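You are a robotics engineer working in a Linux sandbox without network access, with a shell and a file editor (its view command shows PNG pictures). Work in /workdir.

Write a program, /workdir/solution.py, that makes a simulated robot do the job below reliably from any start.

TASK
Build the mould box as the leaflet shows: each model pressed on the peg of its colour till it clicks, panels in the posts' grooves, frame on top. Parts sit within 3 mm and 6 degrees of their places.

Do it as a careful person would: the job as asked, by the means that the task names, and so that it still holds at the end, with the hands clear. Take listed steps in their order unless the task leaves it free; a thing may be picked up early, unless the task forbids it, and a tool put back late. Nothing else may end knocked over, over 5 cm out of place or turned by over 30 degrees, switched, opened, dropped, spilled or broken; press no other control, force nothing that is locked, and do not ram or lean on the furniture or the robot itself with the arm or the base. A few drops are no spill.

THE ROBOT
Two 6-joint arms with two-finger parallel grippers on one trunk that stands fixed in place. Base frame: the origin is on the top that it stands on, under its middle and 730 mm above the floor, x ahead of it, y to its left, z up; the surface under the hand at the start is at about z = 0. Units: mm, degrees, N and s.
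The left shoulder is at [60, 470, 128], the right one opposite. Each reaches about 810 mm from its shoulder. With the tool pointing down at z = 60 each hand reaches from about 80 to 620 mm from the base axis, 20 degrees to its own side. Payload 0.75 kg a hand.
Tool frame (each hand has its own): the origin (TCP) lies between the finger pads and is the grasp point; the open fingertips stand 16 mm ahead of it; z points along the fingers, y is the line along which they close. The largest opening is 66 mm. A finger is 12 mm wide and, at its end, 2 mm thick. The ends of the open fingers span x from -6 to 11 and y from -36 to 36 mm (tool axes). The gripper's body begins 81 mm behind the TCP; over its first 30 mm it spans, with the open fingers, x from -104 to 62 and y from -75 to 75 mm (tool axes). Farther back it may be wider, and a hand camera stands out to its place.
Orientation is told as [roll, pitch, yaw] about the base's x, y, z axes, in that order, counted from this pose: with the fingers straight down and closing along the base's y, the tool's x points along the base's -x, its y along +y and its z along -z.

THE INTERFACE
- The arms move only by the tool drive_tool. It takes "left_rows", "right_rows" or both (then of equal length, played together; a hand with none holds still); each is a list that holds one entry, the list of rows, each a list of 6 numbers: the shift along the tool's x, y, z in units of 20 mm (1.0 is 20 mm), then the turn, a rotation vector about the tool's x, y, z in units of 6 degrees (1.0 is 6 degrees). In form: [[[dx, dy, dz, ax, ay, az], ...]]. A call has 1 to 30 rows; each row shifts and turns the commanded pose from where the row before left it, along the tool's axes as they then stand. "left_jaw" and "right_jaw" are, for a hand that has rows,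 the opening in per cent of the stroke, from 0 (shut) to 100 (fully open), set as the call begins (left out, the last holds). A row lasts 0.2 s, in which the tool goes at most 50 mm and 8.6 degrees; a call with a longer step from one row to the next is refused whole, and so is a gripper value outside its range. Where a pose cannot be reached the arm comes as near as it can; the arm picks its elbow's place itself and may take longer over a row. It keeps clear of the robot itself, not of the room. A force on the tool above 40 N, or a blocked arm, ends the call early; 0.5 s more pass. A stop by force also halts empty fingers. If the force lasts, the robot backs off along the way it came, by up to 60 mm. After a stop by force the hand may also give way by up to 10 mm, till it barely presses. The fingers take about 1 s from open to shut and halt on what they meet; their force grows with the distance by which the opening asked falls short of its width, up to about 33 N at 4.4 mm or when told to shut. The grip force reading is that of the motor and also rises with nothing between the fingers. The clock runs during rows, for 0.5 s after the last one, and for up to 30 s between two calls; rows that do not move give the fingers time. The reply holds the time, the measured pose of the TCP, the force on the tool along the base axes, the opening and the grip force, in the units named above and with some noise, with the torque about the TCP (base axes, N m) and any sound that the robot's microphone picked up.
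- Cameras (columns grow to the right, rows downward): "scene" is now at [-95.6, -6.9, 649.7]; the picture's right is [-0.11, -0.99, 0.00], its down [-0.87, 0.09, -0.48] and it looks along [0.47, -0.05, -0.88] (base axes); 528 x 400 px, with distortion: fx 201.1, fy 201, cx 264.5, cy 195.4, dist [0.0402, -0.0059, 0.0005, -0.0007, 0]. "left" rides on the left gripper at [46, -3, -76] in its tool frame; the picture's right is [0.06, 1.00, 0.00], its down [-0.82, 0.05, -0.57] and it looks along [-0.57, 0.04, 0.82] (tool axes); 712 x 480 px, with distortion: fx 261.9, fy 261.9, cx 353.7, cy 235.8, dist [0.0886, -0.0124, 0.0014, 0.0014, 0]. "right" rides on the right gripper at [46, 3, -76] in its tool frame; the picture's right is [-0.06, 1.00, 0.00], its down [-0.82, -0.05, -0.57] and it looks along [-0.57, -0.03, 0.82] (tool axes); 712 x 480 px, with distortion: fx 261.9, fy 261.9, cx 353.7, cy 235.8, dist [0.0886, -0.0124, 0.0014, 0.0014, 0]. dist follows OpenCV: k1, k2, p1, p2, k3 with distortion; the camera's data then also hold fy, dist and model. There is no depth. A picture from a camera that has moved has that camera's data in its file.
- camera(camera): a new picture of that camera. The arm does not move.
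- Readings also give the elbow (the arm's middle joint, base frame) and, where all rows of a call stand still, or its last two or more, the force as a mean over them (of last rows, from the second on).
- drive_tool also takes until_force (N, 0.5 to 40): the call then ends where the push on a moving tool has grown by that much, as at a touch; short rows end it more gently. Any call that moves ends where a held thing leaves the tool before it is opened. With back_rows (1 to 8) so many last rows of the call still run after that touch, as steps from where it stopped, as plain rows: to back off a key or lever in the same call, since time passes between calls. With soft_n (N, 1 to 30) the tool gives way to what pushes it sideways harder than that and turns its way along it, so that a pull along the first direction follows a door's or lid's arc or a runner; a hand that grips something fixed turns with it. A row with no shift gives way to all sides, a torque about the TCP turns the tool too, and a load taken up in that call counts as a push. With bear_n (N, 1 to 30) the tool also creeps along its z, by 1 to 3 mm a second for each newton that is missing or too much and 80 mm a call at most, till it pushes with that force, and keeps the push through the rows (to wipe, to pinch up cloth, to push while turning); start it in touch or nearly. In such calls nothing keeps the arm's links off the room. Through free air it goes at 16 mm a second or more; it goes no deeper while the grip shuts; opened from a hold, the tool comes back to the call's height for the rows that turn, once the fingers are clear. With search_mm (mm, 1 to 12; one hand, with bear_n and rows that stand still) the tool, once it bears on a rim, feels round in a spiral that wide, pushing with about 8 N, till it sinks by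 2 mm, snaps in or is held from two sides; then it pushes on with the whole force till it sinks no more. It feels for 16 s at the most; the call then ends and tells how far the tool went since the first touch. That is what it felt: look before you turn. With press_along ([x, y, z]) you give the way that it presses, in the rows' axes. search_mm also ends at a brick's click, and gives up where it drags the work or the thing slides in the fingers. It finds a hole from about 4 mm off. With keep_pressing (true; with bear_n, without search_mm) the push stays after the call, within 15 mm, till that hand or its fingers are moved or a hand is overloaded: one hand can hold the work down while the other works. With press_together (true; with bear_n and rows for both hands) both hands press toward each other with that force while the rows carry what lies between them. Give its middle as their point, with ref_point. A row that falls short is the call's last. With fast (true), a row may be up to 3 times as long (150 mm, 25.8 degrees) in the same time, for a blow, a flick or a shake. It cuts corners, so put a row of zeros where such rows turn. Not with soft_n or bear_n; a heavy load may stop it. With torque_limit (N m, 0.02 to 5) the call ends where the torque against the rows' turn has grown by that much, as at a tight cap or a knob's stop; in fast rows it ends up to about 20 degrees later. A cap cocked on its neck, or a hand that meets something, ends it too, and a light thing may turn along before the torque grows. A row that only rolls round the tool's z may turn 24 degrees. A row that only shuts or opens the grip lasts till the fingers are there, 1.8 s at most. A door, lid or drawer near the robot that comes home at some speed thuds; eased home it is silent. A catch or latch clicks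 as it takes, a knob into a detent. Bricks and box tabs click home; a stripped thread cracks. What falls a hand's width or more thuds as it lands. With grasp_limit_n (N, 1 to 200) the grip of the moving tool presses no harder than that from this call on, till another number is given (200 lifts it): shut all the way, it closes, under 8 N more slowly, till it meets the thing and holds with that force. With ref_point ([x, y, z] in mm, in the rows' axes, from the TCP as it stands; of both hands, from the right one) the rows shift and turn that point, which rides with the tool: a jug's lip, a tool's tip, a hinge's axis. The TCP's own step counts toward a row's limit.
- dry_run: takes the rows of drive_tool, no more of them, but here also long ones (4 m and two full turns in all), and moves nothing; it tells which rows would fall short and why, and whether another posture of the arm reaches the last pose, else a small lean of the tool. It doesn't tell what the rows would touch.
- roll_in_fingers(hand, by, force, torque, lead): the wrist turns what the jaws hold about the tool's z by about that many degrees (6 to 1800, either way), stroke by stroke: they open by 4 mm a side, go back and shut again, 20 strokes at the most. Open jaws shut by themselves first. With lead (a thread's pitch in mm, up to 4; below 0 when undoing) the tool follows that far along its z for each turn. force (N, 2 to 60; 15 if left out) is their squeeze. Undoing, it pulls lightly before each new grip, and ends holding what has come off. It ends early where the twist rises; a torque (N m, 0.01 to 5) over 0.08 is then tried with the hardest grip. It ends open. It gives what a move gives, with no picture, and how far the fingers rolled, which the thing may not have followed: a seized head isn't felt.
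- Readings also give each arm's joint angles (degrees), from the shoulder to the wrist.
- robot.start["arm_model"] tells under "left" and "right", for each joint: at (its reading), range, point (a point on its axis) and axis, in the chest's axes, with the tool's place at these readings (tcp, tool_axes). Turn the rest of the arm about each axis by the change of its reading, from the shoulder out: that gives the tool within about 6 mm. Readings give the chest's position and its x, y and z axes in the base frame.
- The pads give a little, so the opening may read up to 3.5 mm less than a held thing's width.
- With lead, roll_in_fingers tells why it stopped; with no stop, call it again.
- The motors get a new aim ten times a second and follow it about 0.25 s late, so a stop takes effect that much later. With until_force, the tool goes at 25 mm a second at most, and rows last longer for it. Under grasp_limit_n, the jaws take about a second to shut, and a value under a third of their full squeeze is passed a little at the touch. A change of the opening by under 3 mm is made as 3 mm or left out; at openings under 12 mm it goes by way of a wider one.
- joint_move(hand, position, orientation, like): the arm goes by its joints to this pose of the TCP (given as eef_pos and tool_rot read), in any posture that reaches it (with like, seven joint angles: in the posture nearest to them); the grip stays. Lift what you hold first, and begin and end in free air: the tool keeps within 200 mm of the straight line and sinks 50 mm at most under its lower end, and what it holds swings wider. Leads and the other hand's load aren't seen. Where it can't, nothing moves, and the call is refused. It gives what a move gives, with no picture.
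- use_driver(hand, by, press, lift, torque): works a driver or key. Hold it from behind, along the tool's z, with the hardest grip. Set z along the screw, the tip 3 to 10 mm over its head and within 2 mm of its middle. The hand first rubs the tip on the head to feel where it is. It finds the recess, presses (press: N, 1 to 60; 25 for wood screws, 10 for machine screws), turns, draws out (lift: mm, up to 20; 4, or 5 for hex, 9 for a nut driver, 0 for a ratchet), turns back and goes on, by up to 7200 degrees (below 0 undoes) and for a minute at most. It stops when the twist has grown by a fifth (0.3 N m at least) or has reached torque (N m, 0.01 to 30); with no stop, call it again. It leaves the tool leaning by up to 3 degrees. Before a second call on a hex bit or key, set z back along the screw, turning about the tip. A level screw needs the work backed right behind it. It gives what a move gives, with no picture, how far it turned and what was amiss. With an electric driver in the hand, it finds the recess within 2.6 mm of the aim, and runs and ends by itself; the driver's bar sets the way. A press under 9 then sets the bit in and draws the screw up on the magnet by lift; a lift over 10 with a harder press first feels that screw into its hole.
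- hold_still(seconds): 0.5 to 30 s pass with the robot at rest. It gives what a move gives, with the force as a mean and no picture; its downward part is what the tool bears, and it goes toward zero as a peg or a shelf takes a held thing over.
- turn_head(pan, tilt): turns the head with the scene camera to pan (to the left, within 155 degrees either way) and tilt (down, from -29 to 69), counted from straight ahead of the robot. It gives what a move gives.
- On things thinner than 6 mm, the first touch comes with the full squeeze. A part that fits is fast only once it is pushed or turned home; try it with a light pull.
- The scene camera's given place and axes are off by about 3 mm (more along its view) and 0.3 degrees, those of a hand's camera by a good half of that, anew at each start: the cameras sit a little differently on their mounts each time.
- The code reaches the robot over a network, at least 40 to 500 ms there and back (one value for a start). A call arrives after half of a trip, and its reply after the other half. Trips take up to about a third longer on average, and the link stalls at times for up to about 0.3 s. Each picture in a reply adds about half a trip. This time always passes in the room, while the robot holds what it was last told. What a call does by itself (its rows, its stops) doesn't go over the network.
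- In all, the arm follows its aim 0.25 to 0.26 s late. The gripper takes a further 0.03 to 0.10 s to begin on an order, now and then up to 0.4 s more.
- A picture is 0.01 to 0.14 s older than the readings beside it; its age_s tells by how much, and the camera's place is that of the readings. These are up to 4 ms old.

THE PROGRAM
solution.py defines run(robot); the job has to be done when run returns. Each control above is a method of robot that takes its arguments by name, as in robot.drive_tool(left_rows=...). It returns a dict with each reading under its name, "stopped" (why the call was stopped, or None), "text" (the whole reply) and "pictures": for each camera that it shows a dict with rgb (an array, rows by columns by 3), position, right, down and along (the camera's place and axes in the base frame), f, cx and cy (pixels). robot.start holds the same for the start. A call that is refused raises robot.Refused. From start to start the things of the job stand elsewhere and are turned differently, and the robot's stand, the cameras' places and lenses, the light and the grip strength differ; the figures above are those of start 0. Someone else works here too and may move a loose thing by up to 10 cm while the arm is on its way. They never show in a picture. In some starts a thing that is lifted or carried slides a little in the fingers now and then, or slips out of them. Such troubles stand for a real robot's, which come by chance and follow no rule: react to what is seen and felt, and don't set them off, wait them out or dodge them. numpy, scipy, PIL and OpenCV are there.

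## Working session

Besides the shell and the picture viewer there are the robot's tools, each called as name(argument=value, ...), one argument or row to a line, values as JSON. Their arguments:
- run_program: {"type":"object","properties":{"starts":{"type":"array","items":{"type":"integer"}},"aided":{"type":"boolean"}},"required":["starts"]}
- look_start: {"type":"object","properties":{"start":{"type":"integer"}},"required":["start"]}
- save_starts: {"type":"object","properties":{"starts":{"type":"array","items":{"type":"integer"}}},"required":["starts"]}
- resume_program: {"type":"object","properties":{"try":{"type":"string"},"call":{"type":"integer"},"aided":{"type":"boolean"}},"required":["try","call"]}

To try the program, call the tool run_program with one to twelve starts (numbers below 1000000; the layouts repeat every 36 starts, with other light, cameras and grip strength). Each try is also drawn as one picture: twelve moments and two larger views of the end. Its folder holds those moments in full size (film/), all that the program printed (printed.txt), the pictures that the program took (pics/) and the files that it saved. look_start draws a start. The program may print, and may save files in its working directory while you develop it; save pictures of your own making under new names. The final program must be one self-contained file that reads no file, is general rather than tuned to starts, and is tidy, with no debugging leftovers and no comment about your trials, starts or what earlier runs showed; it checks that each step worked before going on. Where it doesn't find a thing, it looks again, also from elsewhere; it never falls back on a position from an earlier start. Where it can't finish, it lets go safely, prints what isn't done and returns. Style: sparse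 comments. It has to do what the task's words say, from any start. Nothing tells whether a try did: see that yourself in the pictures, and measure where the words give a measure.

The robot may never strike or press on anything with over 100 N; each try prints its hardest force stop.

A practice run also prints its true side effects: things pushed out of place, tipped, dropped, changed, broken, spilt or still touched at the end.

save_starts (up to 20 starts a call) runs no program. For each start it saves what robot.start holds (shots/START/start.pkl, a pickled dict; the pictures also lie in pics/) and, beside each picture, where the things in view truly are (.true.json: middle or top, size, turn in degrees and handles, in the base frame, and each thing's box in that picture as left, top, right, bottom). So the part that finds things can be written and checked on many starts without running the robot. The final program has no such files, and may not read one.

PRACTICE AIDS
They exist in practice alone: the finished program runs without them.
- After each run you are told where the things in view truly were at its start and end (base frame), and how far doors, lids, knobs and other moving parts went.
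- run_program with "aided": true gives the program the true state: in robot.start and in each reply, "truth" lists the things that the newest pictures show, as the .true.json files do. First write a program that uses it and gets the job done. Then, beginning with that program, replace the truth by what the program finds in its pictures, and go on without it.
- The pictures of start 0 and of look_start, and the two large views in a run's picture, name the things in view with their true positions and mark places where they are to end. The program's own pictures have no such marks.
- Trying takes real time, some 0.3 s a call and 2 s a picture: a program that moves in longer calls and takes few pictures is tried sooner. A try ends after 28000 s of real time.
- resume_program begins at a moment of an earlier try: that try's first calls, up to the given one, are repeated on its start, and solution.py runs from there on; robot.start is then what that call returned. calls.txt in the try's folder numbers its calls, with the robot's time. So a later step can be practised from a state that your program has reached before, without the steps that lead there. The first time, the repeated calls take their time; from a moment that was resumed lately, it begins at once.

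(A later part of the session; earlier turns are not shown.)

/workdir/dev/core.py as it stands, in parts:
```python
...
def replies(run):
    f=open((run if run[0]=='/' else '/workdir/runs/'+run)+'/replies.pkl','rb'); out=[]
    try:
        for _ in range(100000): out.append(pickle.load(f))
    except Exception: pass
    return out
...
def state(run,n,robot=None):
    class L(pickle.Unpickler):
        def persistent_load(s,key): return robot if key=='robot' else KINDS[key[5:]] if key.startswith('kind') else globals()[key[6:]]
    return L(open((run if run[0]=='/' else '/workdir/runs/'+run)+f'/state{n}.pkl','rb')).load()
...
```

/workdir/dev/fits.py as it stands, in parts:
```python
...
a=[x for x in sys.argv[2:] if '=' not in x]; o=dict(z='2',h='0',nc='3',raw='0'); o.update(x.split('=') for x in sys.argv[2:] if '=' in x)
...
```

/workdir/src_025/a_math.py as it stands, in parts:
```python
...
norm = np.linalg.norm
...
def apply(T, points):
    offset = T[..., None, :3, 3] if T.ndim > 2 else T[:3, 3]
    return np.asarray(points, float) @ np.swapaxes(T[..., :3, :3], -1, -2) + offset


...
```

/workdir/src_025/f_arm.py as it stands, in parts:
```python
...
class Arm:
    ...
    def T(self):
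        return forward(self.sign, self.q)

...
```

```bash
cd /workdir && cat src/e_plan.py; cat dev/walls.py dev/core.py dev/tail.py
```

```text
# ---------------------------------------------------------------- planning

RELAY = 4.0  # the cost of setting a part down, or passing it to the other hand, on the way
BACKED = shift(z=-32)  # where the hand stands for its last look before a grip
RANDOM = np.random.default_rng(0)
MID_AIR = np.array([pose(R, RANDOM.uniform((230, -110, 190), (370, 110, 280)))
                    for R in Rotation.from_quat(RANDOM.normal(size=(3000, 4))).as_matrix()])


class Trouble(Exception):
    """A step didn't come out as it should."""


class Bulk:
    def __init__(self, pieces):
        T = np.array([piece[0] for piece in pieces])
        self.axes, self.centre = T[:, :3, :3], T[:, :3, 3]
        self.half, self.round = np.array([piece[1] for piece in pieces]), np.array([piece[2] for piece in pieces])
        self.extent = np.einsum("kij,kj->ki", abs(self.axes), self.half + self.round[:, None] * [1, 1, 0])

    def gap(self, centres, radii):
        """The least distance from each set of balls, as far as it is under 40 mm."""
        low, high = centres.min((0, 1)) - radii.max() - 40, centres.max((0, 1)) + radii.max() + 40
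        k = ((self.centre + self.extent > low) & (self.centre - self.extent < high)).all(1)
        if not k.any():
            return np.full(len(centres), 40.0)
        out = abs((centres.reshape(-1, 3) - self.centre[k, None]) @ self.axes[k]) - self.half[k, None]
        side = np.hypot(np.maximum(out[..., 0], 0), np.maximum(out[..., 1], 0)) - self.round[k, None]
        side += np.minimum(out[..., :2].max(-1), 0)
        d = np.hypot(np.maximum(side, 0), np.maximum(out[..., 2], 0)) + np.minimum(np.maximum(side, out[..., 2]), 0)
        return np.minimum((d.min(0).reshape(centres.shape[:2]) - radii).min(1), 40)


def line(sign, A, B):
    """Joint angles along the straight way from A to B."""
    d = change(A, B)
    n = int(max(norm(d[:3]) / 8, norm(d[3:]) / 3)) + 1
    return inverse(sign, np.array([nudge(A, d * t) for t in np.linspace(0, 1, n + 1)]))


def lifted(T, heights):
    raised = np.repeat(T[None], len(heights), 0)
    raised[:, 2, 3] += heights
    return raised


def hand_at(T, opening):
    balls = hand_balls(opening)
    return np.c_[apply(T, balls[:, :3]), balls[:, 3]]


def limb_at(sign, q, opening):
    return np.vstack([np.c_[arm_balls(sign, q)], hand_at(forward(sign, q), opening)])


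def gap_between(balls, others):
    return (cdist(balls[:, :3], others[:, :3]) - balls[:, 3:] - others[:, 3]).min()


class Space:
    """The room that one arm has among the given bulk."""

    def __init__(self, arm, bulk):
        self.sign, self.shunned, self.offsets = arm.sign, arm.shunned, arm.offsets
        self.round_hand, self.round_arm, self.keep_out = Bulk(bulk + PLINTHS), Bulk(bulk), Bulk(KEEP_OUT)

    def room(self, q, opening, load=None):
        """Per posture, the gap to the nearest thing and the gap to the table."""
        balls = hand_balls(opening) if load is None else np.vstack([hand_balls(opening), load])
        T = forward(self.sign, q)
        hand, (arm, radii) = apply(T, balls[:, :3]), arm_balls(self.sign, q)
        own = norm(apply(T, BODY[::2, :3])[:, :, None] - arm[:, None, :5], axis=-1) - radii[:5] - BODY[::2, 3:]
        gaps = [self.round_hand.gap(hand, balls[:, 3]), self.round_arm.gap(arm[:, 1:], radii[1:]), own.min((1, 2))]
        return np.min(gaps + [self.allowance(q, opening) + 9], 0), (hand[..., 2] - balls[:, 3]).min(1)

    def allowance(self, q, opening):
        """Per posture, about how far the hand is from where the robot refuses to take it."""
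        balls = hand_balls(opening)
        return self.keep_out.gap(apply(forward(self.sign, q - self.offsets), balls[:, :3]), balls[:, 3])

    def spare(self, q):
        """Degrees to the nearest joint limit or shunned posture."""
        return np.min([within_limits(q)] + [norm((q - other) * [1, 1, 1, 0.4, 0.6, 0.3], axis=-1) - 15 for other in self.shunned], 0)

    def rate(self, T, opening, lift, need=1.0):
        """Per tool pose, the cost of working there and leaving it; infinite where that can't be done."""
        ways = [shift(z=height) @ T for height in np.linspace(0, lift, 4)] + [T @ BACKED]
        q = inverse(self.sign, np.stack(ways, 1))
        spare, cost = self.spare(q).min(1), np.full(len(T), np.inf)
        good = (spare > 0) & (T[:, 2, 2] < -0.45) & (abs(T[:, 2, 1]) < 0.3)
        if good.any():
            gap, height = (value.reshape(-1, 5).min(1) for value in self.room(q[good].reshape(-1, 6), opening))
            lean, roll = np.degrees(np.arccos(np.minimum(-T[good, 2, 2], 1))), np.degrees(np.arcsin(T[good, 2, 1]))
            sums = (lean / 50) ** 2 + (roll / 12) ** 2 + 3 * np.maximum(0, 1 - (gap - need) / 12) ** 2
            sums += np.maximum(0, 1 - spare[good] / 12) ** 2 + (np.maximum(0, 62 - q[good, 0, 2]) / 20) ** 2
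            sums += 5 * np.maximum(0, 1 - self.allowance(q[good, 0], opening) / 12) ** 2
            cost[good] = np.where((gap > need) & (height > 0.3), sums, np.inf)
        return cost

    def awkwardness(self, T):
        """Per tool pose in mid air, the cost of the posture; and the postures there and backed off."""
        q = inverse(self.sign, np.stack([T, T @ BACKED], 1))
        spare = self.spare(q).min(1)
        cost = 3 * np.maximum(0, 1 - spare / 30) ** 2 + (1 + T[:, 2, 2]) ** 2 / 2 + (q[:, 0, 3] / 150) ** 2
        return np.where(spare > 6, cost, np.inf), q

    def above(self, T, opening):
        """The pose straight over T from which to travel."""
        column = lifted(T, np.linspace(0, np.clip(185 - T[2, 3], 0, 150), 12))
        q = inverse(self.sign, column)
        gap = self.room(q, opening)[0]
        good = (within_limits(q) > -2) & (gap >= min(gap[0], 10) - 3)
        good[0] = True
        return column[len(good) - 1 if good.all() else good.argmin() - 1]

    def route(self, a, b, opening, load):
        """Postures to pass, from a to b, that keep the arm and its load clear."""
        at_ends = np.minimum(*self.room(np.array([a, b]), opening, load)) - 2
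        ends = forward(self.sign, np.array([a, b]))[:, :3, 3]
        weight, scatter = np.array([1, 1, 1, 0.4, 0.4, 0.3]), np.array([6, 12, 16, 15, 15, 40])

        def free(p, q, margin):
            path = np.linspace(p, q, int((abs(q - p) * weight).max() / 2) + 3)
            away = norm(forward(self.sign, path)[:, None, :3, 3] - ends, axis=-1)
            return (np.minimum(*self.room(path, opening, load)) >= np.minimum(margin, (at_ends + away / 5).min(1))).all()

        for margin in (24, 14):
            if free(a, b, margin):
                return [a, b]
            for spread in np.linspace(0.25, 1.5, 80):
                shares = [0.5] if RANDOM.random() < 0.5 else [0.1, 0.9]
                step = spread * ([0, -14, 0, 0, 0, 0] + RANDOM.normal(size=(len(shares), 6)) * scatter)
                stops = [a, *np.clip(a + np.outer(shares, b - a) + step, *LIMITS.T), b]
                if all(free(p, q, margin) for p, q in zip(stops, stops[1:])):
                    return stops
        # else grow paths from both ends till two of them meet
        trees = [[[a]], [[b]]]
        for k in range(900):
            own, other, margin = trees[k % 2], trees[1 - k % 2], 14 if k < 500 else 7
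            path = own[int(len(own) * RANDOM.random() ** 2)]
            q = np.clip(path[-1] + RANDOM.uniform(0.2, 1.6) * RANDOM.normal(size=6) * scatter, *LIMITS.T)
            if free(path[-1], q, margin):
                own.append(path + [q])
                for rest in sorted(other, key=lambda rest: norm((rest[-1] - q) * weight))[:2]:
                    if free(q, rest[-1], margin):
                        return (own[-1] + rest[::-1])[::-1 if k % 2 else 1]
        raise Trouble("no free way for the arm")

    def viewpoints(self, target, distance, leans=(0, 20, 35), need=15):
        """Tool poses that show the target above the fingers, with their costs and postures."""
        poses = np.array([shift(*target) @ rz(way) @ ry(lean) @ rz(yaw - way) @ DOWN @ shift(-8, 0, -distance)
                          for lean in leans for way in range(0, 360 if lean else 1, 45) for yaw in range(0, 360, 30)])
        q = inverse(self.sign, poses)
        keep = self.spare(q) > 4
        if keep.any():
            keep[keep] = np.minimum(*self.room(q[keep], 66)) > need
        return poses[keep], q[keep]


class Carry:
    """One move of a part by one arm: the grip (in the part's own frame), where the part goes, and who takes it there."""

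    def __init__(self, cost, sign=0, grip=None, hold=None, goal=None, seat=None, onward=None):
        self.cost, self.sign, self.grip, self.hold = cost, sign, grip, hold
        self.goal, self.seat, self.onward = goal, seat, onward


class Planner:
    """Finds how to bring a part to one of its seats, by way of the table or of the other hand if need be.

    Its tables tell, per arm and grip, the cost of having the part somewhere and the tool's pose there."""

    def __init__(self, kind, spaces, grips):
        self.kind, self.spaces, self.grips = kind, spaces, grips
        self.holds = kind.same[None] @ np.array([grip.T for grip in grips])[:, None]
        self.own_cost = np.array([grip.cost for grip in grips]) / 2

    def table(self, T, lift, wanted=True):
        tools = T @ self.holds
        costs = np.full((2, *tools.shape[:2]), np.inf)
        for space, cost, rows in zip(self.spaces, costs, np.broadcast_to(wanted, costs.shape[:2])):
            for opening in {grip.opening for grip in self.grips}:
                some = rows & [grip.opening == opening for grip in self.grips]
                cost[some] = space.rate(tools[some].reshape(-1, 4, 4), opening, lift).reshape(-1, tools.shape[1])
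        return costs.min(2) + self.own_cost, tools[np.arange(len(tools)), costs.argmin(2)]

    def holding(self, sign, T):
        """The table for a part at T that this arm holds by the last of the grips."""
        costs = np.full((2, len(self.holds)), np.inf)
        costs[[space.sign for space in self.spaces].index(sign), -1] = 0
        return costs, np.array([T @ self.holds[:, 0]] * 2)

    def meeting(self, giver, taker):
        """The cost of the best place in mid air for the part to change hands, and that place."""
        sides = [(space, carry.grip.opening, *space.awkwardness(MID_AIR @ carry.hold))
                 for carry in (giver, taker) for space in self.spaces if space.sign == carry.sign]
        costs = sides[0][2] + sides[1][2]
        for k in np.argsort(costs)[:min(np.isfinite(costs).sum(), 25)]:
            room = min(np.min(space.room(q[k], opening)) for space, opening, _, q in sides)
            gap = min(gap_between(*(limb_at(space.sign, q[k, 0] - told * space.offsets, opening) for space, opening, _, q in sides))
                      for told in (0, 1))
            if room > 22 and gap > 12:
                return costs[k], MID_AIR[k]
        return np.inf, None

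    def handover(self, T, source, end, best):
        """A carry that ends in the other hand, if there is a better one than best."""
        pairs, start = [], source[0] - self.own_cost
        end = np.minimum(end, end.min() + RELAY + self.own_cost)
        for a, b in ((0, 1), (1, 0)):
            for g, k in itertools.product(np.argsort(start[a])[:20], np.argsort(end[b])[:12]):
                if RELAY + start[a, g] + end[b, k] < best.cost:
                    giver = Carry(RELAY + start[a, g], self.spaces[a].sign, self.grips[g], inv(T) @ source[1][a, g])
                    for hold in self.holds[k]:
                        gap = gap_between(hand_at(giver.hold, giver.grip.opening), hand_at(hold, self.grips[k].opening))
                        cost = end[b, k] + 3 * max(0, 1 - (gap - 12) / 24) ** 2
                        pairs += [(giver, Carry(cost, self.spaces[b].sign, self.grips[k], hold))] * int(gap > 12)
        for giver, taker in sorted(pairs, key=lambda pair: pair[0].cost + pair[1].cost)[:40]:
            if giver.cost + taker.cost + 0.8 < best.cost:
                cost, goal = self.meeting(giver, taker)
                if giver.cost + taker.cost + cost < best.cost:
                    best = Carry(giver.cost + taker.cost + cost, giver.sign, giver.grip, giver.hold, goal, onward=taker)
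        return best

    def plan(self, T, source, seats, spots, regrip):
        """source: the table for taking hold; seats: the free ones by number; spots: places on the table with penalties."""
        def carry(table, extra, seat=None):
            costs = source[0] + table[0] + extra
            at = np.unravel_index(costs.argmin(), costs.shape)
            hold = inv(T) @ source[1][at]
            return Carry(costs[at], self.spaces[at[0]].sign, self.grips[at[1]], hold, table[1][at] @ inv(hold), seat)

        ends = {number: self.table(seat, self.kind.entry + 22) for number, seat in seats.items()}
        best = min((carry(table, 4 * RELAY * regrip, number) for number, table in ends.items()), key=lambda found: found.cost)
        start, end = source[0], np.min([costs for costs, _ in ends.values()], 0)
        if self.kind in PANELS:
            return self.handover(T, source, end, best)
        wanted, idle = (start < start.min() + 2.5) | (end < end.min() + 2.5), 0
        for penalty, spot in spots:
            if not RELAY + penalty + start.min() + end.min() < best.cost - 0.3 or idle > 40 and best.cost < 2.5 * RELAY:
                break
            there = self.table(spot, 40, wanted)
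            found = carry(there, RELAY + penalty + min((there[0] + end).min(), end.min() + 2 * RELAY))
            best, idle = (found, 0) if found.cost < best.cost - 0.1 else (best, idle + 1)
        return best
# walls.py RUN from to: true posts and panels in the base's frame at each picture
from core import *
run=sys.argv[1]; R=replies(run); B=None; last={}
for c,r in enumerate(R):
    if not c or r[0]!='camera' or not r[2].get('truth'): continue
    tr=r[2]['truth']
    for t in tr:
        if t['name']=='mould base': B=shift(*t['centre'][:2],16)@rz(t['yaw'])
    if not int(sys.argv[2])<=c<=int(sys.argv[3]): continue
    out=[]
    for t in tr:
        if any(k in t['name'] for k in ('post','panel','frame')):
            p=apply(inv(B),t['centre'])
            if abs(p[0])<90 and abs(p[1])<70:
                key=(t['name'][:2] if 'post' not in t['name'] else 'P',round(p[0]/70),round(p[1]/50))
                val=(round(p[0]-70*key[1]),round(p[1]-50*key[2]),round(p[2]-26),t['tilt'],round(t['foot_top_z'][0]))
                if key not in last or np.abs(np.subtract(last[key],val)).max()>1: out.append(f'{key[0]}({key[1]},{key[2]}) d{val[:3]} tilt {val[3]} foot {val[4]}'.replace(', ',',')); last[key]=val
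    if out: print(c,' | '.join(out))
import glob,pickle,json,sys,os
def _load0(parts='abc'):
    for f in sorted(glob.glob('/workdir/src/*.py')):
        if os.path.basename(f)[0] in parts: exec(compile(open(f).read(),f,'exec'),globals())
_load0(os.environ.get('PARTS','abcdefghi'))
np.set_printoptions(precision=2,suppress=True,linewidth=170)
def load(run,n):
    d=pickle.load(open(f'/workdir/runs/{run}/{n}.pkl','rb')); return d,list(d['pictures'].values())[0]
def canvas(rgb,z=2,gain=1.):
    return cv2.resize((255*np.clip(gain*rgb[...,::-1]/255.,0,1)**.7).astype(np.uint8),None,fx=z,fy=z,interpolation=cv2.INTER_CUBIC)
def dots(im,uv,z=2,col=(0,255,0),r=1.):
    for u in (np.asarray(uv)+.5)*z-.5:
        if abs(u).max()<1e4: cv2.circle(im,tuple((u*16).astype(int)),int(16*r),col,-1,cv2.LINE_AA,4)
    return im
def crop(im,c,h,z):
    x,y=(np.array(c)*z).astype(int); h=int(h*z)
    p=cv2.copyMakeBorder(im,2*h,2*h,2*h,2*h,0); x=np.clip(x,-h,im.shape[1]+h-1); y=np.clip(y,-h,im.shape[0]+h-1)
    return p[y+h:y+3*h,x+h:x+3*h].copy()
def sheet(ims,nc,name='a'):
    h=max(i.shape[0] for i in ims); w=max(i.shape[1] for i in ims)
    ims=[cv2.copyMakeBorder(i,0,h-i.shape[0],0,w-i.shape[1],0) for i in ims]
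    while len(ims)%nc: ims.append(ims[0]*0)
    cv2.imwrite(f'/workdir/view/{name}.png',np.vstack([np.hstack(ims[i:i+nc]) for i in range(0,len(ims),nc)]))

def replies(run):
    f=open((run if run[0]=='/' else '/workdir/runs/'+run)+'/replies.pkl','rb'); out=[]
    try:
        for _ in range(100000): out.append(pickle.load(f))
    except Exception: pass
    return out
_PF={}
def picfile(run,call):
    run=run if run[0]=='/' else '/workdir/runs/'+run
    if run not in _PF:
        R=replies(run); calls=[i for i,r in enumerate(R) if i and r[0]=='camera']
        files=sorted((f for f in glob.glob(run+'/pics/*.png') if int(os.path.basename(f).split('_')[0])>0),key=lambda f:int(os.path.basename(f).split('_')[0]))
        _PF[run]=dict(zip(calls,files[len(files)-len(calls):] if len(files)>len(calls)+1 else files))
    return _PF[run][call]

# ---- replaying states
def note(*a): pass
def show(*a): pass
def check(*a): pass
def checkpoint(*a): pass
KINDS={k.name:k for k in MODELS+[BASE,POST,FRAME,LEAFLET,LONG,SHORT,RACK]}
NAMES={"base":"mould base","post":"corner post","frame":"tie frame","long panel":"long side panel","short panel":"short side panel","cask":"model cask","buoy":"model buoy","capstan":"model capstan"}
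def state(run,n,robot=None):
    class L(pickle.Unpickler):
        def persistent_load(s,key): return robot if key=='robot' else KINDS[key[5:]] if key.startswith('kind') else globals()[key[6:]]
    return L(open((run if run[0]=='/' else '/workdir/runs/'+run)+f'/state{n}.pkl','rb')).load()
def states(run): return sorted(int(os.path.basename(f)[5:-4]) for f in glob.glob(f'/workdir/runs/{run}/state*.pkl'))
def picture(run,R,n):
    p=dict(list(R[n][2]['pictures'].values())[0]); p['rgb']=cv2.imread(picfile(run,n))[...,::-1]; return p
def truth_of(r,thing):
    c=[t for t in r['truth'] if t['name']==NAMES[thing.kind.name]]
    return min(c,key=lambda t:norm(np.array(t['centre'])-thing.middle)) if c else None


# ======== development only
import os as _os, threading as _th, pickle as _pk, time as _tm, traceback as _tb
np.set_printoptions(precision=2, suppress=True, linewidth=200)
_S = dict(t=0.0, n=0, pic=0, truth=None, fails=0, log=None, shown=0)


def _fmt(a):
    if isinstance(a, float):
        return f"{a:.2f}"
    if isinstance(a, (list, tuple)):
        return "[" + ", ".join(map(_fmt, a)) + "]"
    return str(a)


def note(*a):
    if _S["log"] is None:
        _S["log"] = open("log.txt", "w")
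    _S["log"].write(f"{_S['n']:4d} {_S['t']:6.1f} " + " ".join(map(_fmt, a)) + "\n")
    _S["log"].flush()


def trace(arm, reply, n):
    extra = [l for l in reply["text"].split("\n") if not any(l.startswith(k) for k in ("time", "left_", "right_", "left joints", "right joints", "chest", "head"))]
    note("   .", arm.side[0], n, arm.T[:3, 3].round(1), "F", arm.force, "w", arm.width, reply["stopped"] or "", *extra)


def lags(arm, lag, way, steps, free, posture):
    _pk.dump((arm.sign, _S["n"], arm.reading, lag, way, steps.sum(0), steps[-1], free, posture - arm.q, arm.bias.copy(), arm.play.copy(), arm.force), _S.setdefault("lags", None) or _S.__setitem__("lags", open("lags.pkl", "wb")) or _S["lags"])
    _S["lags"].flush()
    note("   . short", posture - arm.q, "way", way.astype(int), "cart", change(arm.T, forward(arm.sign, posture)))


def show(view, name, shape, found, but, *more):
    _S["shown"] += 1
    note("fit", _S["shown"], name, found.share, round(found.length), found.T[:3, 3], *more)
    uv = view.edges(shape, found.T, but)[1] if found.length else np.zeros((0, 2))
    _pk.dump((_S["n"], _S["cam"], name, found.share, uv), open(f"fit{_S['shown']:03d}.pkl", "wb"))


def check(job):
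    names = {"base": "mould base", "post": "corner post", "frame": "tie frame", "long panel": "long side panel", "short panel": "short side panel", "leaflet": "mould box leaflet"}
    out = []
    for thing in job.things:
        true = [t for t in _S["truth"] or [] if t["name"] in (names.get(thing.kind.name, thing.kind.name), "model " + thing.kind.name)]
        d = min([norm(np.array(t["centre"][:2]) - thing.middle[:2]) for t in true], default=-1)
        out.append(f"{thing.kind.name}{thing.middle.round()}{heading(thing.T[:3, 0]):.0f}:{d:.0f}")
    note("world", *out)


class _Stop(BaseException):
    pass


_KINDS = {k.name: k for k in MODELS + [BASE, POST, FRAME, LEAFLET, LONG, SHORT, RACK]}


class _Saver(_pk.Pickler):
    def persistent_id(self, o):
        if isinstance(o, Kind):
            return "kind:" + o.name
        if isinstance(o, _Spy):
            return "robot"
        if isinstance(o, type) and o in (Job, Arm, Thing, Grip):
            return "class:" + o.__name__

    def reducer_override(self, o):
        if isinstance(o, (Job, Arm, Thing, Grip)):
            return object.__new__, (type(o),), o.__dict__
        return NotImplemented


def _load(robot):
    class Loader(_pk.Unpickler):
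        def persistent_load(self, key):
            return robot if key == "robot" else _KINDS[key[5:]] if key.startswith("kind") else globals()[key[6:]]
    path, n = RESUME.split(":")
    _S["n"] = int(n)
    job = Loader(open(f"/workdir/runs/{path}/state{n}.pkl", "rb")).load()
    job.robot = robot
    return job


def checkpoint(job, kind):
    note("==", kind.name)
    with open(f"state{_S['n']}.pkl", "wb") as f:
        _Saver(f).dump(job)
    if kind.name == STOP_AT:
        raise _Stop


def failed(job, trouble):
    note("!! TROUBLE", type(trouble).__name__, trouble)
    if not isinstance(trouble, Trouble):
        note(_tb.format_exc())
        print("BUG", _tb.format_exc()[-500:])
    _S["fails"] += 1
    if _S["fails"] >= MAX_FAILS:
        raise _Stop


class _Spy:
    def __init__(self, robot):
        self.robot, self.start, self.Refused = robot, robot.start, robot.Refused
        self.file = open("replies.pkl", "wb")
        _pk.dump(dict(robot.start), self.file)

    def __getattr__(self, name):
        def call(**k):
            reply = getattr(self.robot, name)(**k)
            _S["n"] += 1
            _S["t"] = reply.get("time", _S["t"])
            if name == "camera":
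                _S["cam"] = k["camera"]
                _S["truth"] = reply.get("truth")
            light = dict(reply)
            light["pictures"] = {c: {**p, "rgb": None} for c, p in reply.get("pictures", {}).items()}
            _pk.dump((name, k, light), self.file)
            self.file.flush()
            return reply
        return call


_run = run


def run(robot):
    def bite():
        print("WATCHDOG", flush=True)
        _os._exit(3)
    timer = _th.Timer(WATCHDOG, bite)
    timer.daemon = True
    timer.start()
    began = _tm.time()
    try:
        _load(_Spy(robot)).build() if RESUME else _run(_Spy(robot))
    except _Stop:
        print("stopped early")
    except Exception:
        note(_tb.format_exc())
        print(_tb.format_exc()[-700:])
    print("calls", _S["n"], "sim", _S["t"], "real", round(_tm.time() - began), "cpu", round(_tm.process_time()))
```

```bash
cd /workdir && ls runs/ | tr '\n' ' '; cat dev/lg.sh; echo; W=170 dev/lg.sh 025_start32 2>/dev/null | head -3; ls runs/025* -d; cat dev/pan.py
```

```text
002_start1 004_start0 005_start0 006_start0 006_start16 006_start3 007_start0 007_start16 007_start3 008_start0 008_start16 008_start3 009_start0 010_start0 010_start16 010_start3 011_start1 011_start13 011_start6 012_start1 013_start1 013_start13 013_start6 014_start1 014_start13 014_start6 015_start1 015_start6 016_start6 017_start1 017_start13 017_start2 017_start6 018_start1 018_start13 018_start6 019_start0 019_start1 019_start2 019_start3 019_start4 019_start5 020_start10 020_start11 020_start12 020_start13 020_start14 020_start15 020_start3 020_start5 020_start6 020_start7 020_start8 020_start9 021_start13 021_start3 022_start3 023_start3 024_start10 024_start13 024_start14 024_start17 024_start21 024_start22 024_start24 024_start29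 024_start3 024_start35 024_start7 024_start9 025_start16 025_start18 025_start19 025_start20 025_start23 025_start25 025_start26 025_start27 025_start28 025_start30 025_start31 025_start32 #!/bin/bash
# lg.sh RUN [from [to]] : brief log
awk -v a=${2:-42} -v b=${3:-99999} '$1>=a && $1<=b' /workdir/runs/$1/log.txt | grep -v '   \. ' | grep -v 'fit [0-9]* base' | grep -v ' spots ' | sed -e 's/  */ /g' -e 's/\[ /[/g' -e 's/ False//' | cut -c1-${W:-130}

 44 138.2 fit 19 cask 0.74 214 [122.17 -12.28 7.88]
 44 138.2 plan cask 4.39 -1 0 [332.69 -31.44 15.48] lean 27.07 52.00 None
 46 144.6 fit 20 cask 0.81 227 [123.89 -13.69 6.56]
runs/025_start16
runs/025_start18
runs/025_start19
runs/025_start20
runs/025_start23
runs/025_start25
runs/025_start26
runs/025_start27
runs/025_start28
runs/025_start30
runs/025_start31
runs/025_start32
from core import *
import re,collections
rows=[]
for pre in sys.argv[1:]:
  for d in sorted(glob.glob(f'/workdir/runs/{pre}*')):
    run=os.path.basename(d); log=open(d+'/log.txt').read().split('\n'); st=states(run); cur=None
    for l in log:
        w=l.replace('[',' ').replace(']',' ').split()
        if len(w)>3 and w[2]=='entered':
            c=max(s for s in st if s<int(w[0]))
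            if w[3]=='0':
                job=state(run,c); a=[a for a in job.arms if a.held][0]; th=a.held; cur=None
                if th.kind in PANELS:
                    H=inv(th.local); up=1 if H[2,2]<0 else -1
                    pinch=apply(H,[2.5,0,7]); lean=np.degrees(np.arctan2(H[0,2],abs(H[2,2])))
                    cur=[th.kind.name[0],round(abs(pinch[0])),round(abs(lean)),run[:3]+'/'+run[9:],[]]; rows.append(cur)
            if cur: cur[4].append(round(float(w[6])))
groups=collections.defaultdict(list)
for k,x,lean,run,z in rows: groups[(0 if x<9 else 18 if x<26 else 33, 0 if lean<22 else 30 if lean<36 else 42)].append((k,run,z))
for g,L in sorted(groups.items()):
    print(g,len(L),'bad:',*[f'{k}{run}{z}'.replace(' ','') for k,run,z in L if z[0]>3])
```

```bash
cd /workdir && W=150 dev/lg.sh 025_start32 | grep -n -E '== |entered|TROUBLE|levelled|centred|hover|held .*panel|seated .*panel|bear|plan .*panel' | sed -n '/long panel/,$p' | cut -d: -f2- | head -60; cd dev; python3 walls.py 025_start32 200 460
```

```text
 233 559.7 == long panel
 233 559.7 plan long panel 0.42 -1 0 [286.75 -53.12 16. ] lean 15.00 15.00 None
 244 588.6 == long panel
 245 588.6 fit 73 held long panel 0.83 738 [14. 0.68 46.06] [0.03 0.54 -0.04] [-0.28 -0.06 0.13] 
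 250 598.5 hover -63.50 [-0.25 0.94 1.71 -0.14 0.14 -0.18]
 252 606.6 levelled [-1.73 6.31 46.62 0.01 -0.02 -0.03] [-2.8 6.1 -3. ]
 253 610.9 centred [2.19 0.68 33.7 -0.06 -0.09 0.03] [3.8 -6.7 1.5]
 254 610.9 fit 75 held long panel 0.89 718 [14.01 0.69 46.1 ] [0.03 0. 0.04] [-0.02 -0.05 -0.03] 
 255 614.3 entered 0 [1.34 2.18 7.62 -0.05 -0.02 0.21] [-0.9 3.4 11.5]
 259 618.8 fit 77 seated long panel 0.96 688 [287.29 -48.7 20.99] [0.94 -0.15 5.63 0.12 0.94 0.4 ]
 263 631.9 fit 79 seated long panel 0.48 380 [286.46 -54.69 14.73] [0.01 -1.06 -0.62 1.39 -1.18 0.32]
 263 631.9 == long panel
 263 631.9 plan long panel 0.44 -1 1 [381.27 -21.86 16. ] lean 15.57 15.00 None
 271 654.1 == long panel
 272 654.1 fit 82 held long panel 0.86 776 [12.1 0.72 46.17] [0.01 0.56 0.02] [-0.34 0.08 0.09] 
 274 660.0 hover -63.50 [-0.43 -0.03 2.68 0.06 0.03 0.07]
 276 668.7 levelled [-0.87 6.54 48.46 -0.14 -0.06 -0.09] [-0.9 1.3 -1.2]
 277 673.0 centred [0.96 0.07 34.9 -0.06 -0.07 -0.16] [-3.7 4.6 -2.9]
 278 673.0 fit 84 held long panel 0.91 751 [12.13 0.72 46.23] [0.04 -0. 0.06] [-0. -0.02 0.03] 
 279 676.4 entered 0 [0.82 0.28 0.02 -0.15 -0.03 -0.11] [-4.1 6.2 -2.3]
 283 680.8 fit 86 seated long panel 0.96 492 [380.34 -14.64 13.72] [-0.01 -0.01 -1.81 -0.18 -0.11 -0.06]
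 283 680.8 == short panel
 283 680.8 plan short panel 0.15 -1 0 [309.6 34.29 16. ] lean 0.58 0.00 None
 293 705.0 == short panel
 294 705.0 fit 89 held short panel 0.92 678 [1.73 0.58 48.86] [-0.09 0.5 0.08] [-0.19 0.12 -0.08] 
 296 710.1 hover 43.50 [0.98 -0.49 1.02 -0.09 -0.07 -0.05]
 298 717.7 levelled [5.64 2.27 43.61 0.06 0.31 -0.17] [-3.8 4.5 -4.3]
 299 721.7 centred [2.04 1.44 33.95 0.07 0.01 0.14] [-0.5 3.3 -1.9]
 300 721.7 fit 91 held short panel 0.89 601 [1.74 0.57 48.76] [0.01 -0.03 -0.1 ] [-0.03 0. 0.09] 
 301 725.1 entered 0 [3.39 -0.46 9.51 -0.77 -0.71 0.27] [-3.3 8. 3.6]
 305 729.5 fit 93 seated short panel 0.90 566 [308.87 32.92 21.27] [-0.64 -0.75 4.96 0.02 -1.14 0.45]
 305 729.5 == short panel
 305 729.5 plan short panel 6.14 -1 None [352.06 -78.76 238.62] lean 14.81 57.58 92.84
 316 754.3 fit 96 held short panel 0.92 608 [22.92 0.59 54.76] [-0.14 0.49 0.01] [-0.2 0.08 -0.17] 
 323 768.5 == short panel
 323 768.5 plan short panel 0.76 1 1 [357.09 -97.99 68. ] lean 92.54 15.06 None
 326 785.0 == short panel
 327 785.0 fit 98 held short panel 0.70 645 [31.05 -0.35 42.19] [-0.07 -0.19 -0.19] [0.4 0.05 0.14] 
 327 785.0 !! TROUBLE Lost the base isn't where it was
 327 785.0 == short panel
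 331 796.3 plan short panel 0.76 1 1 [357.09 -97.99 16. ] lean 0.32 15.11 None
 333 810.7 == short panel
 334 810.7 fit 104 held short panel 0.71 645 [31.04 -0.36 42.15] [-0.01 0. -0.04] [0.01 -0.01 -0.05] 
 336 816.7 hover -43.50 [-0.18 1.06 -0.57 0.06 0.15 0.05]
 338 825.8 levelled [-6.33 -1.59 48.06 0.02 -0.15 0.14] [-3.8 -4. -1.7]
 339 830.1 centred [-0.57 0.95 34.79 0.01 -0.05 0.14] [2. 5.4 0.8]
 340 830.1 fit 106 held short panel 0.74 645 [31.05 -0.35 42.14] [0.01 0. -0.01] [0.02 -0.01 0.06] 
 341 833.4 entered 0 [-3.49 1.08 7.04 0.17 0.24 -0.2 ] [-8.2 -8.3 5.5]
 345 837.9 fit 108 seated short panel 0.91 543 [356.33 -102.64 21.67] [-0.48 1.24 5.84 -0.59 -0.3 -0.55]
 348 847.1 !! TROUBLE Lost the base isn't where it was
 353 864.0 !! TROUBLE Lost the base isn't where it was
 353 864.0 == frame
 365 896.4 == frame
 370 903.5 hover [0.16 -0.63 11.44 -0.2 0.32 -0.05]
 375 912.8 entered 0 [2.13 1.39 9.95 0.52 -0.28 0.1 ] [1.1 1.5 3.2]
 377 916.0 == frame
 381 921.6 hover [0.07 0.56 14.28 0.15 0.11 -0.07]
 386 930.9 entered 1 [0.33 0.3 10.17 0.51 -0.29 -0.05] [-0.3 -1.1 1.5]
 388 934.2 == frame
 390 937.1 hover [0.57 -1.12 13.24 -0.17 -0.06 0.01]
208 P(1,-1) d(0,-1,0) tilt 0 foot 6 | P(-1,1) d(0,-1,0) tilt 0 foot 6 | P(-1,-1) d(0,0,0) tilt 0 foot 6
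223 P(1,1) d(-8,5,84) tilt 0 foot 91
225 P(1,1) d(1,2,32) tilt 1 foot 38
233 P(1,1) d(0,0,0) tilt 0 foot 6
245 lo(0,-1) d(6,0,76) tilt 0 foot 92
254 P(1,-1) d(4,-1,0) tilt 6 foot 6 | lo(0,-1) d(0,1,34) tilt 1 foot 50
259 P(1,-1) d(5,0,1) tilt 8 foot 6 | P(-1,-1) d(-4,0,1) tilt 8 foot 6 | lo(0,-1) d(-2,1,9) tilt 1 foot 24
272 lo(0,1) d(6,0,71) tilt 0 foot 87
278 lo(0,1) d(0,0,39) tilt 1 foot 55 | lo(0,-1) d(-2,1,11) tilt 0 foot 27
283 lo(0,1) d(0,-1,0) tilt 0 foot 16
294 sh(-1,0) d(-1,-2,70) tilt 0 foot 86
300 P(-1,1) d(0,1,0) tilt 2 foot 6 | P(-1,-1) d(-4,-3,2) tilt 9 foot 6 | sh(-1,0) d(-1,1,34) tilt 0 foot 50 | lo(0,-1) d(-2,-2,12) tilt 4 foot 27
305 P(1,1) d(0,3,0) tilt 5 foot 6 | P(-1,1) d(0,4,1) tilt 7 foot 6 | P(-1,-1) d(-3,-5,2) tilt 12 foot 6 | sh(-1,0) d(1,2,10) tilt 0 foot 26 | lo(0,1) d(0,3,0) tilt 6 foot 16 | lo(0,-1) d(-2,-4,12) tilt 9 foot 27
316 sh(0,0) d(27,8,206) tilt 72 foot 199
327 sh(1,0) d(-5,8,76) tilt 180 foot 92
334 sh(1,0) d(-5,7,73) tilt 180 foot 89
340 P(1,1) d(-1,3,1) tilt 7 foot 6 | P(1,-1) d(5,-3,2) tilt 9 foot 6 | sh(1,0) d(0,6,37) tilt 180 foot 53 | lo(0,1) d(0,3,-1) tilt 8 foot 16
345 P(1,1) d(-1,4,1) tilt 9 foot 6 | P(1,-1) d(4,-5,2) tilt 12 foot 6 | sh(1,0) d(-1,3,10) tilt 179 foot 26 | sh(-1,0) d(0,2,12) tilt 1 foot 27 | lo(0,-1) d(-2,-6,12) tilt 10 foot 28
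366 ti(0,0) d(-2,13,61) tilt 0 foot 98
378 ti(0,0) d(1,3,59) tilt 0 foot 96
389 P(1,-1) d(4,-4,1) tilt 10 foot 6 | lo(0,-1) d(-2,-5,11) tilt 8 foot 27 | ti(0,0) d(2,-1,60) tilt 1 foot 96
398 P(-1,-1) d(-4,-4,1) tilt 10 foot 6 | ti(0,0) d(0,0,61) tilt 1 foot 96
408 P(1,1) d(0,5,3) tilt 9 foot 8 | sh(1,0) d(1,2,11) tilt 177 foot 25
418 sh(1,0) d(-1,2,11) tilt 177 foot 25 | lo(0,-1) d(0,-4,0) tilt 7 foot 16
429 P(1,-1) d(3,-4,1) tilt 8 foot 6 | P(-1,-1) d(-3,-4,1) tilt 8 foot 6 | sh(1,0) d(-1,2,10) tilt 176 foot 23
```

```bash
cd /workdir/dev && cat > pz.py <<'EOF'
# pz.py PREFIX...: each 'seated panel' fit against the truth
from core import *
import re
good=[];bad=[]
for pre in sys.argv[1:]:
  for d in sorted(glob.glob(f'/workdir/runs/{pre}*')):
    run=os.path.basename(d); R=replies(run); prev=''
    for l in open(d+'/log.txt'):
        w=l.replace('[',' ').replace(']',' ').split()
        if len(w)>3 and w[2] in('entered','==') : prev=w[2]
        if len(w)>8 and w[4]=='seated' and w[6]=='panel':
            c=int(w[0]); p=np.array(w[9:12],float); off=np.array(w[12:18],float)
            tr=[t for t in R[c][2].get('truth') or [] if 'panel' in t['name']]
            t=min(tr,key=lambda t:norm(np.array(t['centre'][:2])-p[:2])) if tr else None
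            if t is None or norm(np.array(t['centre'][:2])-p[:2])>15: continue
            row=(run[:3]+'/'+run[9:],c,w[5][0],prev,float(w[7]),int(w[8]),off[2],t['centre'][2]-42,t['tilt'])
            (good if abs(t['centre'][2]-42)<2.5 else bad).append(row); prev='second'
for first in (1,0):
    g=[r for r in good if (r[3]=='entered')==first]
    print('first' if first else 'other',len(g),'z',np.percentile([r[6] for r in g],[0,2,10,50,90,98,100]),'share',np.percentile([r[4] for r in g],[0,2,10,50]))
    print([r for r in g if r[6]>2.5 or r[4]<0.55])
for r in bad: print(r)
EOF
python3 pz.py 024 025 | sed 's/np.float64//g'
```

```text
first 91 z [-2.83 -2.19 -1.54 -0.74  1.14  3.16  3.73] share [0.72 0.8  0.85 0.94]
[('024/14', 285, 'l', 'entered', 0.89, 814, (3.05), 0.0, 0), ('024/14', 306, 'l', 'entered', 0.85, 610, (3.26), 0.0, 0), ('024/17', 334, 'l', 'entered', 0.83, 529, (3.73), 0.0, 0), ('025/19', 334, 'l', 'entered', 0.83, 798, (3.1), 0.0, 0), ('025/30', 305, 'l', 'entered', 0.88, 613, (3.14), 0.0, 0)]
other 38 z [-1.68 -1.35 -1.02 -0.47  0.38  0.85  1.58] share [0.   0.   0.72 0.93]
[('025/20', 374, 's', 'second', 0.0, 0, (0.0), 0.0, 0), ('025/28', 354, 's', 'second', 0.0, 0, (0.0), 0.0, 0)]
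('025/16', 427, 's', 'entered', 0.63, 374, (2.86), 5.0, 8)
('025/32', 259, 'l', 'entered', 0.96, 688, (5.63), 9.0, 1)
('025/32', 263, 'l', 'second', 0.48, 380, (-0.62), 9.0, 1)
('025/32', 305, 's', 'entered', 0.9, 566, (4.96), 10.0, 0)
('025/32', 345, 's', 'entered', 0.91, 543, (5.84), 10.0, 179)
```

```bash
cd /workdir && W=170 dev/lg.sh 025_start26 315 400 | head -40; cat dev/fits.py | head -30; cd dev; python3 fits.py 025_start26 97 98 z=1 nc=2
```

```text
 315 878.0 fit 95 offered 0.56 608 [23.27 -7.05 24.39] [4.88 -5.25 0.48 3.83 0.16 1.33]
 321 889.5 gripped 0.30 5 [0.24 0.79 0.73 -0.17 -0.11 -0.21]
 323 893.8 == short panel
 323 893.8 plan short panel 0.86 1 1 [308.8 -104.93 68. ] lean 93.35 15.11 None
 326 910.6 == short panel
 327 910.6 fit 96 held short panel 0.69 461 [30.33 -0.27 41.16] [-0. 0.04 0.01] [0.72 -0.01 0.1 ] 
 327 910.6 handiest [0.09]
 327 910.6 handiest [0.34 0. ]
 329 916.9 hover -43.50 [0.04 -0.34 -0.74 -0.28 0.15 0.02]
 331 925.4 levelled [-6.3 -1.04 45.15 -0.12 0.02 0.07] [2.6 3.9 1. ]
 332 929.7 centred [-0.86 -0.2 34.58 -0.06 0.21 0.01] [0.9 3.7 2.5]
 333 929.7 fit 98 held short panel 0.84 566 [0.5 -0.44 49.83] [-8.69 -0.16 12.1 ] [0.1 -48.65 -0.38] SLID
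 333 929.7 entered 0 [-31.9 -1.64 34.17 -2.39 48.81 -0.12] [0.9 3.7 2.5]
 335 935.1 == short panel
 336 935.1 fit 99 held short panel 0.77 567 [0.53 -0.4 49.78] [0.03 0.03 -0.05] [-0. 0. -0.06] 
 336 935.1 handiest [inf]
 336 935.1 !! TROUBLE Trouble the short panel sits badly in the fingers
 336 935.1 == short panel
 336 935.1 plan short panel 9.52 1 None [269.32 -37.91 278.34] lean 15.47 72.43 60.15
 336 935.1 plan short panel 9.15 1 None [237.02 -21.43 231.28] lean 15.47 49.04 42.13
 339 945.9 fit 101 held short panel 0.75 566 [0.43 -0.7 49.74] [-0.12 -0.23 -0.05] [0.11 0.04 0.1 ] 
 343 957.8 fit 102 offered 0.21 437 [24.22 -28.73 45. ] [4.66 -5.9 0.41 0.13 0.14 1.81]
 350 971.5 gripped 0.00 52.00 [-0.79 -0.49 -1.33 -0.34 0.18 0.39]
 352 976.0 !! TROUBLE Trouble the fingers missed the short panel
 352 976.0 == short panel
 352 976.0 plan short panel 9.53 1 None [335.34 90.15 267.46] lean 49.07 60.99 70.88
 352 976.0 plan short panel 9.17 1 None [237.02 -21.43 231.28] lean 49.07 49.14 42.13
 355 987.4 !! TROUBLE Dropped the short panel slipped out of the fingers
 355 987.4 == short panel
 358 993.5 fit 103 leaflet 0.67 814 [492.55 -73.65 -0.87]
 358 993.5 fit 105 slotted block 0.00 0 [0. 0. 0.]
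 358 993.5 fit 106 frame 0.63 478 [372.65 -369.87 -0.14]
 358 993.5 world leaflet[562. -77. 137.]-3:-1 base[305. -33. 8.]-87:7 slotted block[406. 188. 10.]-92:-1 short panel[302. 37. 42.]3:7 long panel[255. -35. 42.]-87:8 long 
 360 999.7 fit 107 leaflet 0.70 746 [497.15 -74.01 -0.95]
 360 999.7 fit 109 slotted block 0.00 0 [0. 0. 0.]
 360 999.7 fit 110 frame 0.65 428 [376.15 -372.38 -0.06]
 360 999.7 world leaflet[562. -77. 137.]-3:-1 base[305. -33. 8.]-87:7 slotted block[406. 188. 10.]-92:-1 short panel[302. 37. 42.]3:7 long panel[255. -35. 42.]-87:8 long 
 362 1006.5 fit 111 leaflet 0.61 958 [490.46 -73.71 -1.14]
 362 1006.5 fit 113 slotted block 0.00 0 [0. 0. 0.]
 362 1006.5 fit 114 frame 0.64 548 [369.65 -368.79 -0.23]
# fits.py RUN n1 n2 ... [z=zoom] [h=halfsize]: overlays of numbered fits
from core import *
a=[x for x in sys.argv[2:] if '=' not in x]; o=dict(z='2',h='0',nc='3',raw='0'); o.update(x.split('=') for x in sys.argv[2:] if '=' in x)
run=sys.argv[1] if sys.argv[1][0]=='/' else '/workdir/runs/'+sys.argv[1]; z=float(o['z']); ims=[]
for grp in a:
    im=None
    for k,n in enumerate(grp.split('+')):
        call,cam,name,share,uv=pickle.load(open(f'{run}/fit{int(n):03d}.pkl','rb'))
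        if im is None:
            rgb=cv2.imread(picfile(run,call))[...,::-1]; im=canvas(rgb,z,215/np.percentile(rgb,98)); c=(uv.min(0)+uv.max(0))/2 if len(uv) else (356,240); title=f'{n} {name} {share:.2f}'
        if o['raw']=='0': dots(im,uv,z,[(0,255,0),(255,0,255)][k%2],.9)
    if float(o['h']): im=crop(im,c,float(o['h']),z)
    cv2.putText(im,title,(4,16),0,.55,(0,255,255),1,cv2.LINE_AA); ims.append(im)
sheet(ims,min(int(o['nc']),len(ims)))
```

View /workdir/view/a.png

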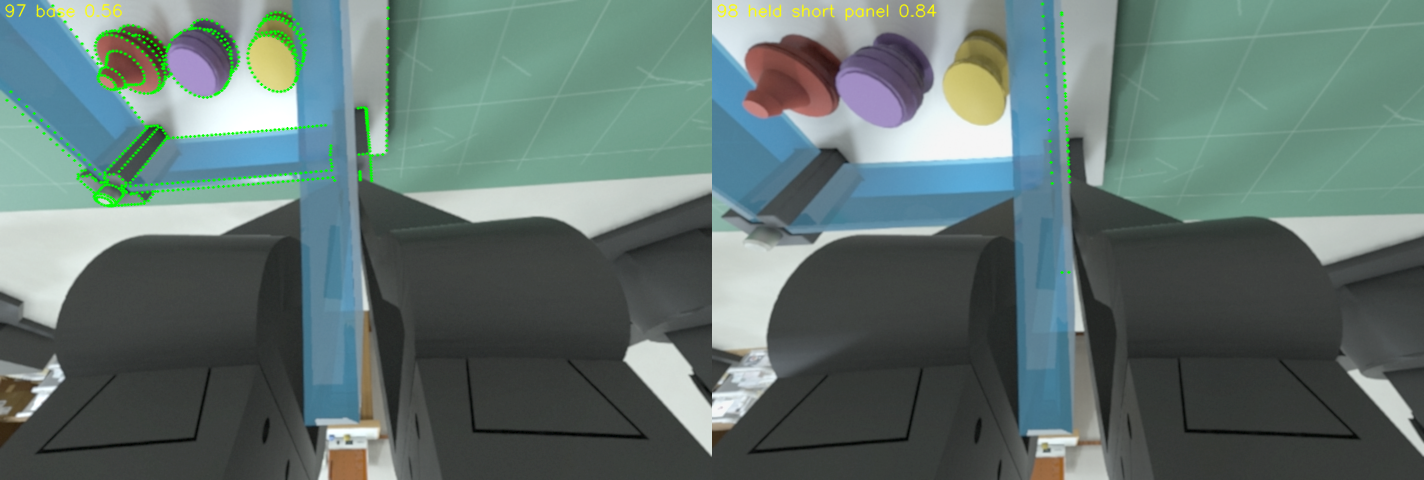

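```bash
cd /workdir/dev && grep -h "gripped" ../runs/025*/log.txt | awk '$5==5{printf "%s ", $4}'; echo; cat > t.py <<'EOF'
from core import *
run='025_start26'; R=replies(run)
for c in (312,315,327,333,336,339,343):
    if R[c][0]=='camera': print(c,[(t['centre'],t['yaw'],t['tilt']) for t in R[c][2]['truth'] if 'short' in t['name']])
job=state(run,326); a=[a for a in job.arms if a.held][0]; th=a.held
print(th.local.round(2)); print(apply(th.local,th.kind.shape.corners).round(0)); print(th.middle, a.T[:3,3])
EOF
python3 t.py; python3 fits.py 025_start26 95 96 z=1 nc=2
```

```text
4.00 4.00 4.00 4.00 4.00 4.00 4.00 4.00 4.00 4.00 3.70 3.70 3.70 3.70 3.70 4.00 4.00 4.00 4.00 4.00 3.80 3.80 3.80 3.80 3.80 3.80 3.80 3.80 3.90 3.90 3.90 3.90 0.30 4.10 4.10 4.10 4.10 4.10 3.80 3.80 3.80 3.80 3.90 3.90 3.90 3.90 3.90 3.90 3.90 3.90 3.80 3.80 3.80 3.80 4.00 
315 [([309.0, 34.0, 42.0], -178.0, 0), ([360.0, -90.0, 259.0], 95.0, 126)]
327 [([309.0, 34.0, 42.0], -178.0, 0), ([333.0, -109.0, 141.0], 0.0, 124)]
333 [([309.0, 34.0, 42.0], -178.0, 0), ([333.0, -105.0, 105.0], 2.0, 126)]
336 [([309.0, 34.0, 42.0], -178.0, 0), ([333.0, -105.0, 140.0], 2.0, 126)]
339 [([309.0, 34.0, 42.0], -178.0, 0), ([231.0, -80.0, 277.0], 165.0, 124)]
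343 [([309.0, 34.0, 42.0], -178.0, 0), ([231.0, -80.0, 277.0], 165.0, 124)]
[[ 0.97  0.   -0.26 30.34]
 [ 0.   -1.    0.    0.  ]
 [-0.26 -0.   -0.97 41.15]
 [ 0.    0.    0.    1.  ]]
[[-12.   2.  52.]
 [-25.   2.   2.]
 [-12.  -3.  52.]
 [-25.  -3.   2.]
 [ 72.   3.  30.]
 [ 59.   3. -20.]
 [ 72.  -2.  30.]
 [ 59.  -2. -20.]]
[ 308.04 -106.08  113.42] [ 289.53 -106.17  135.1 ]
```

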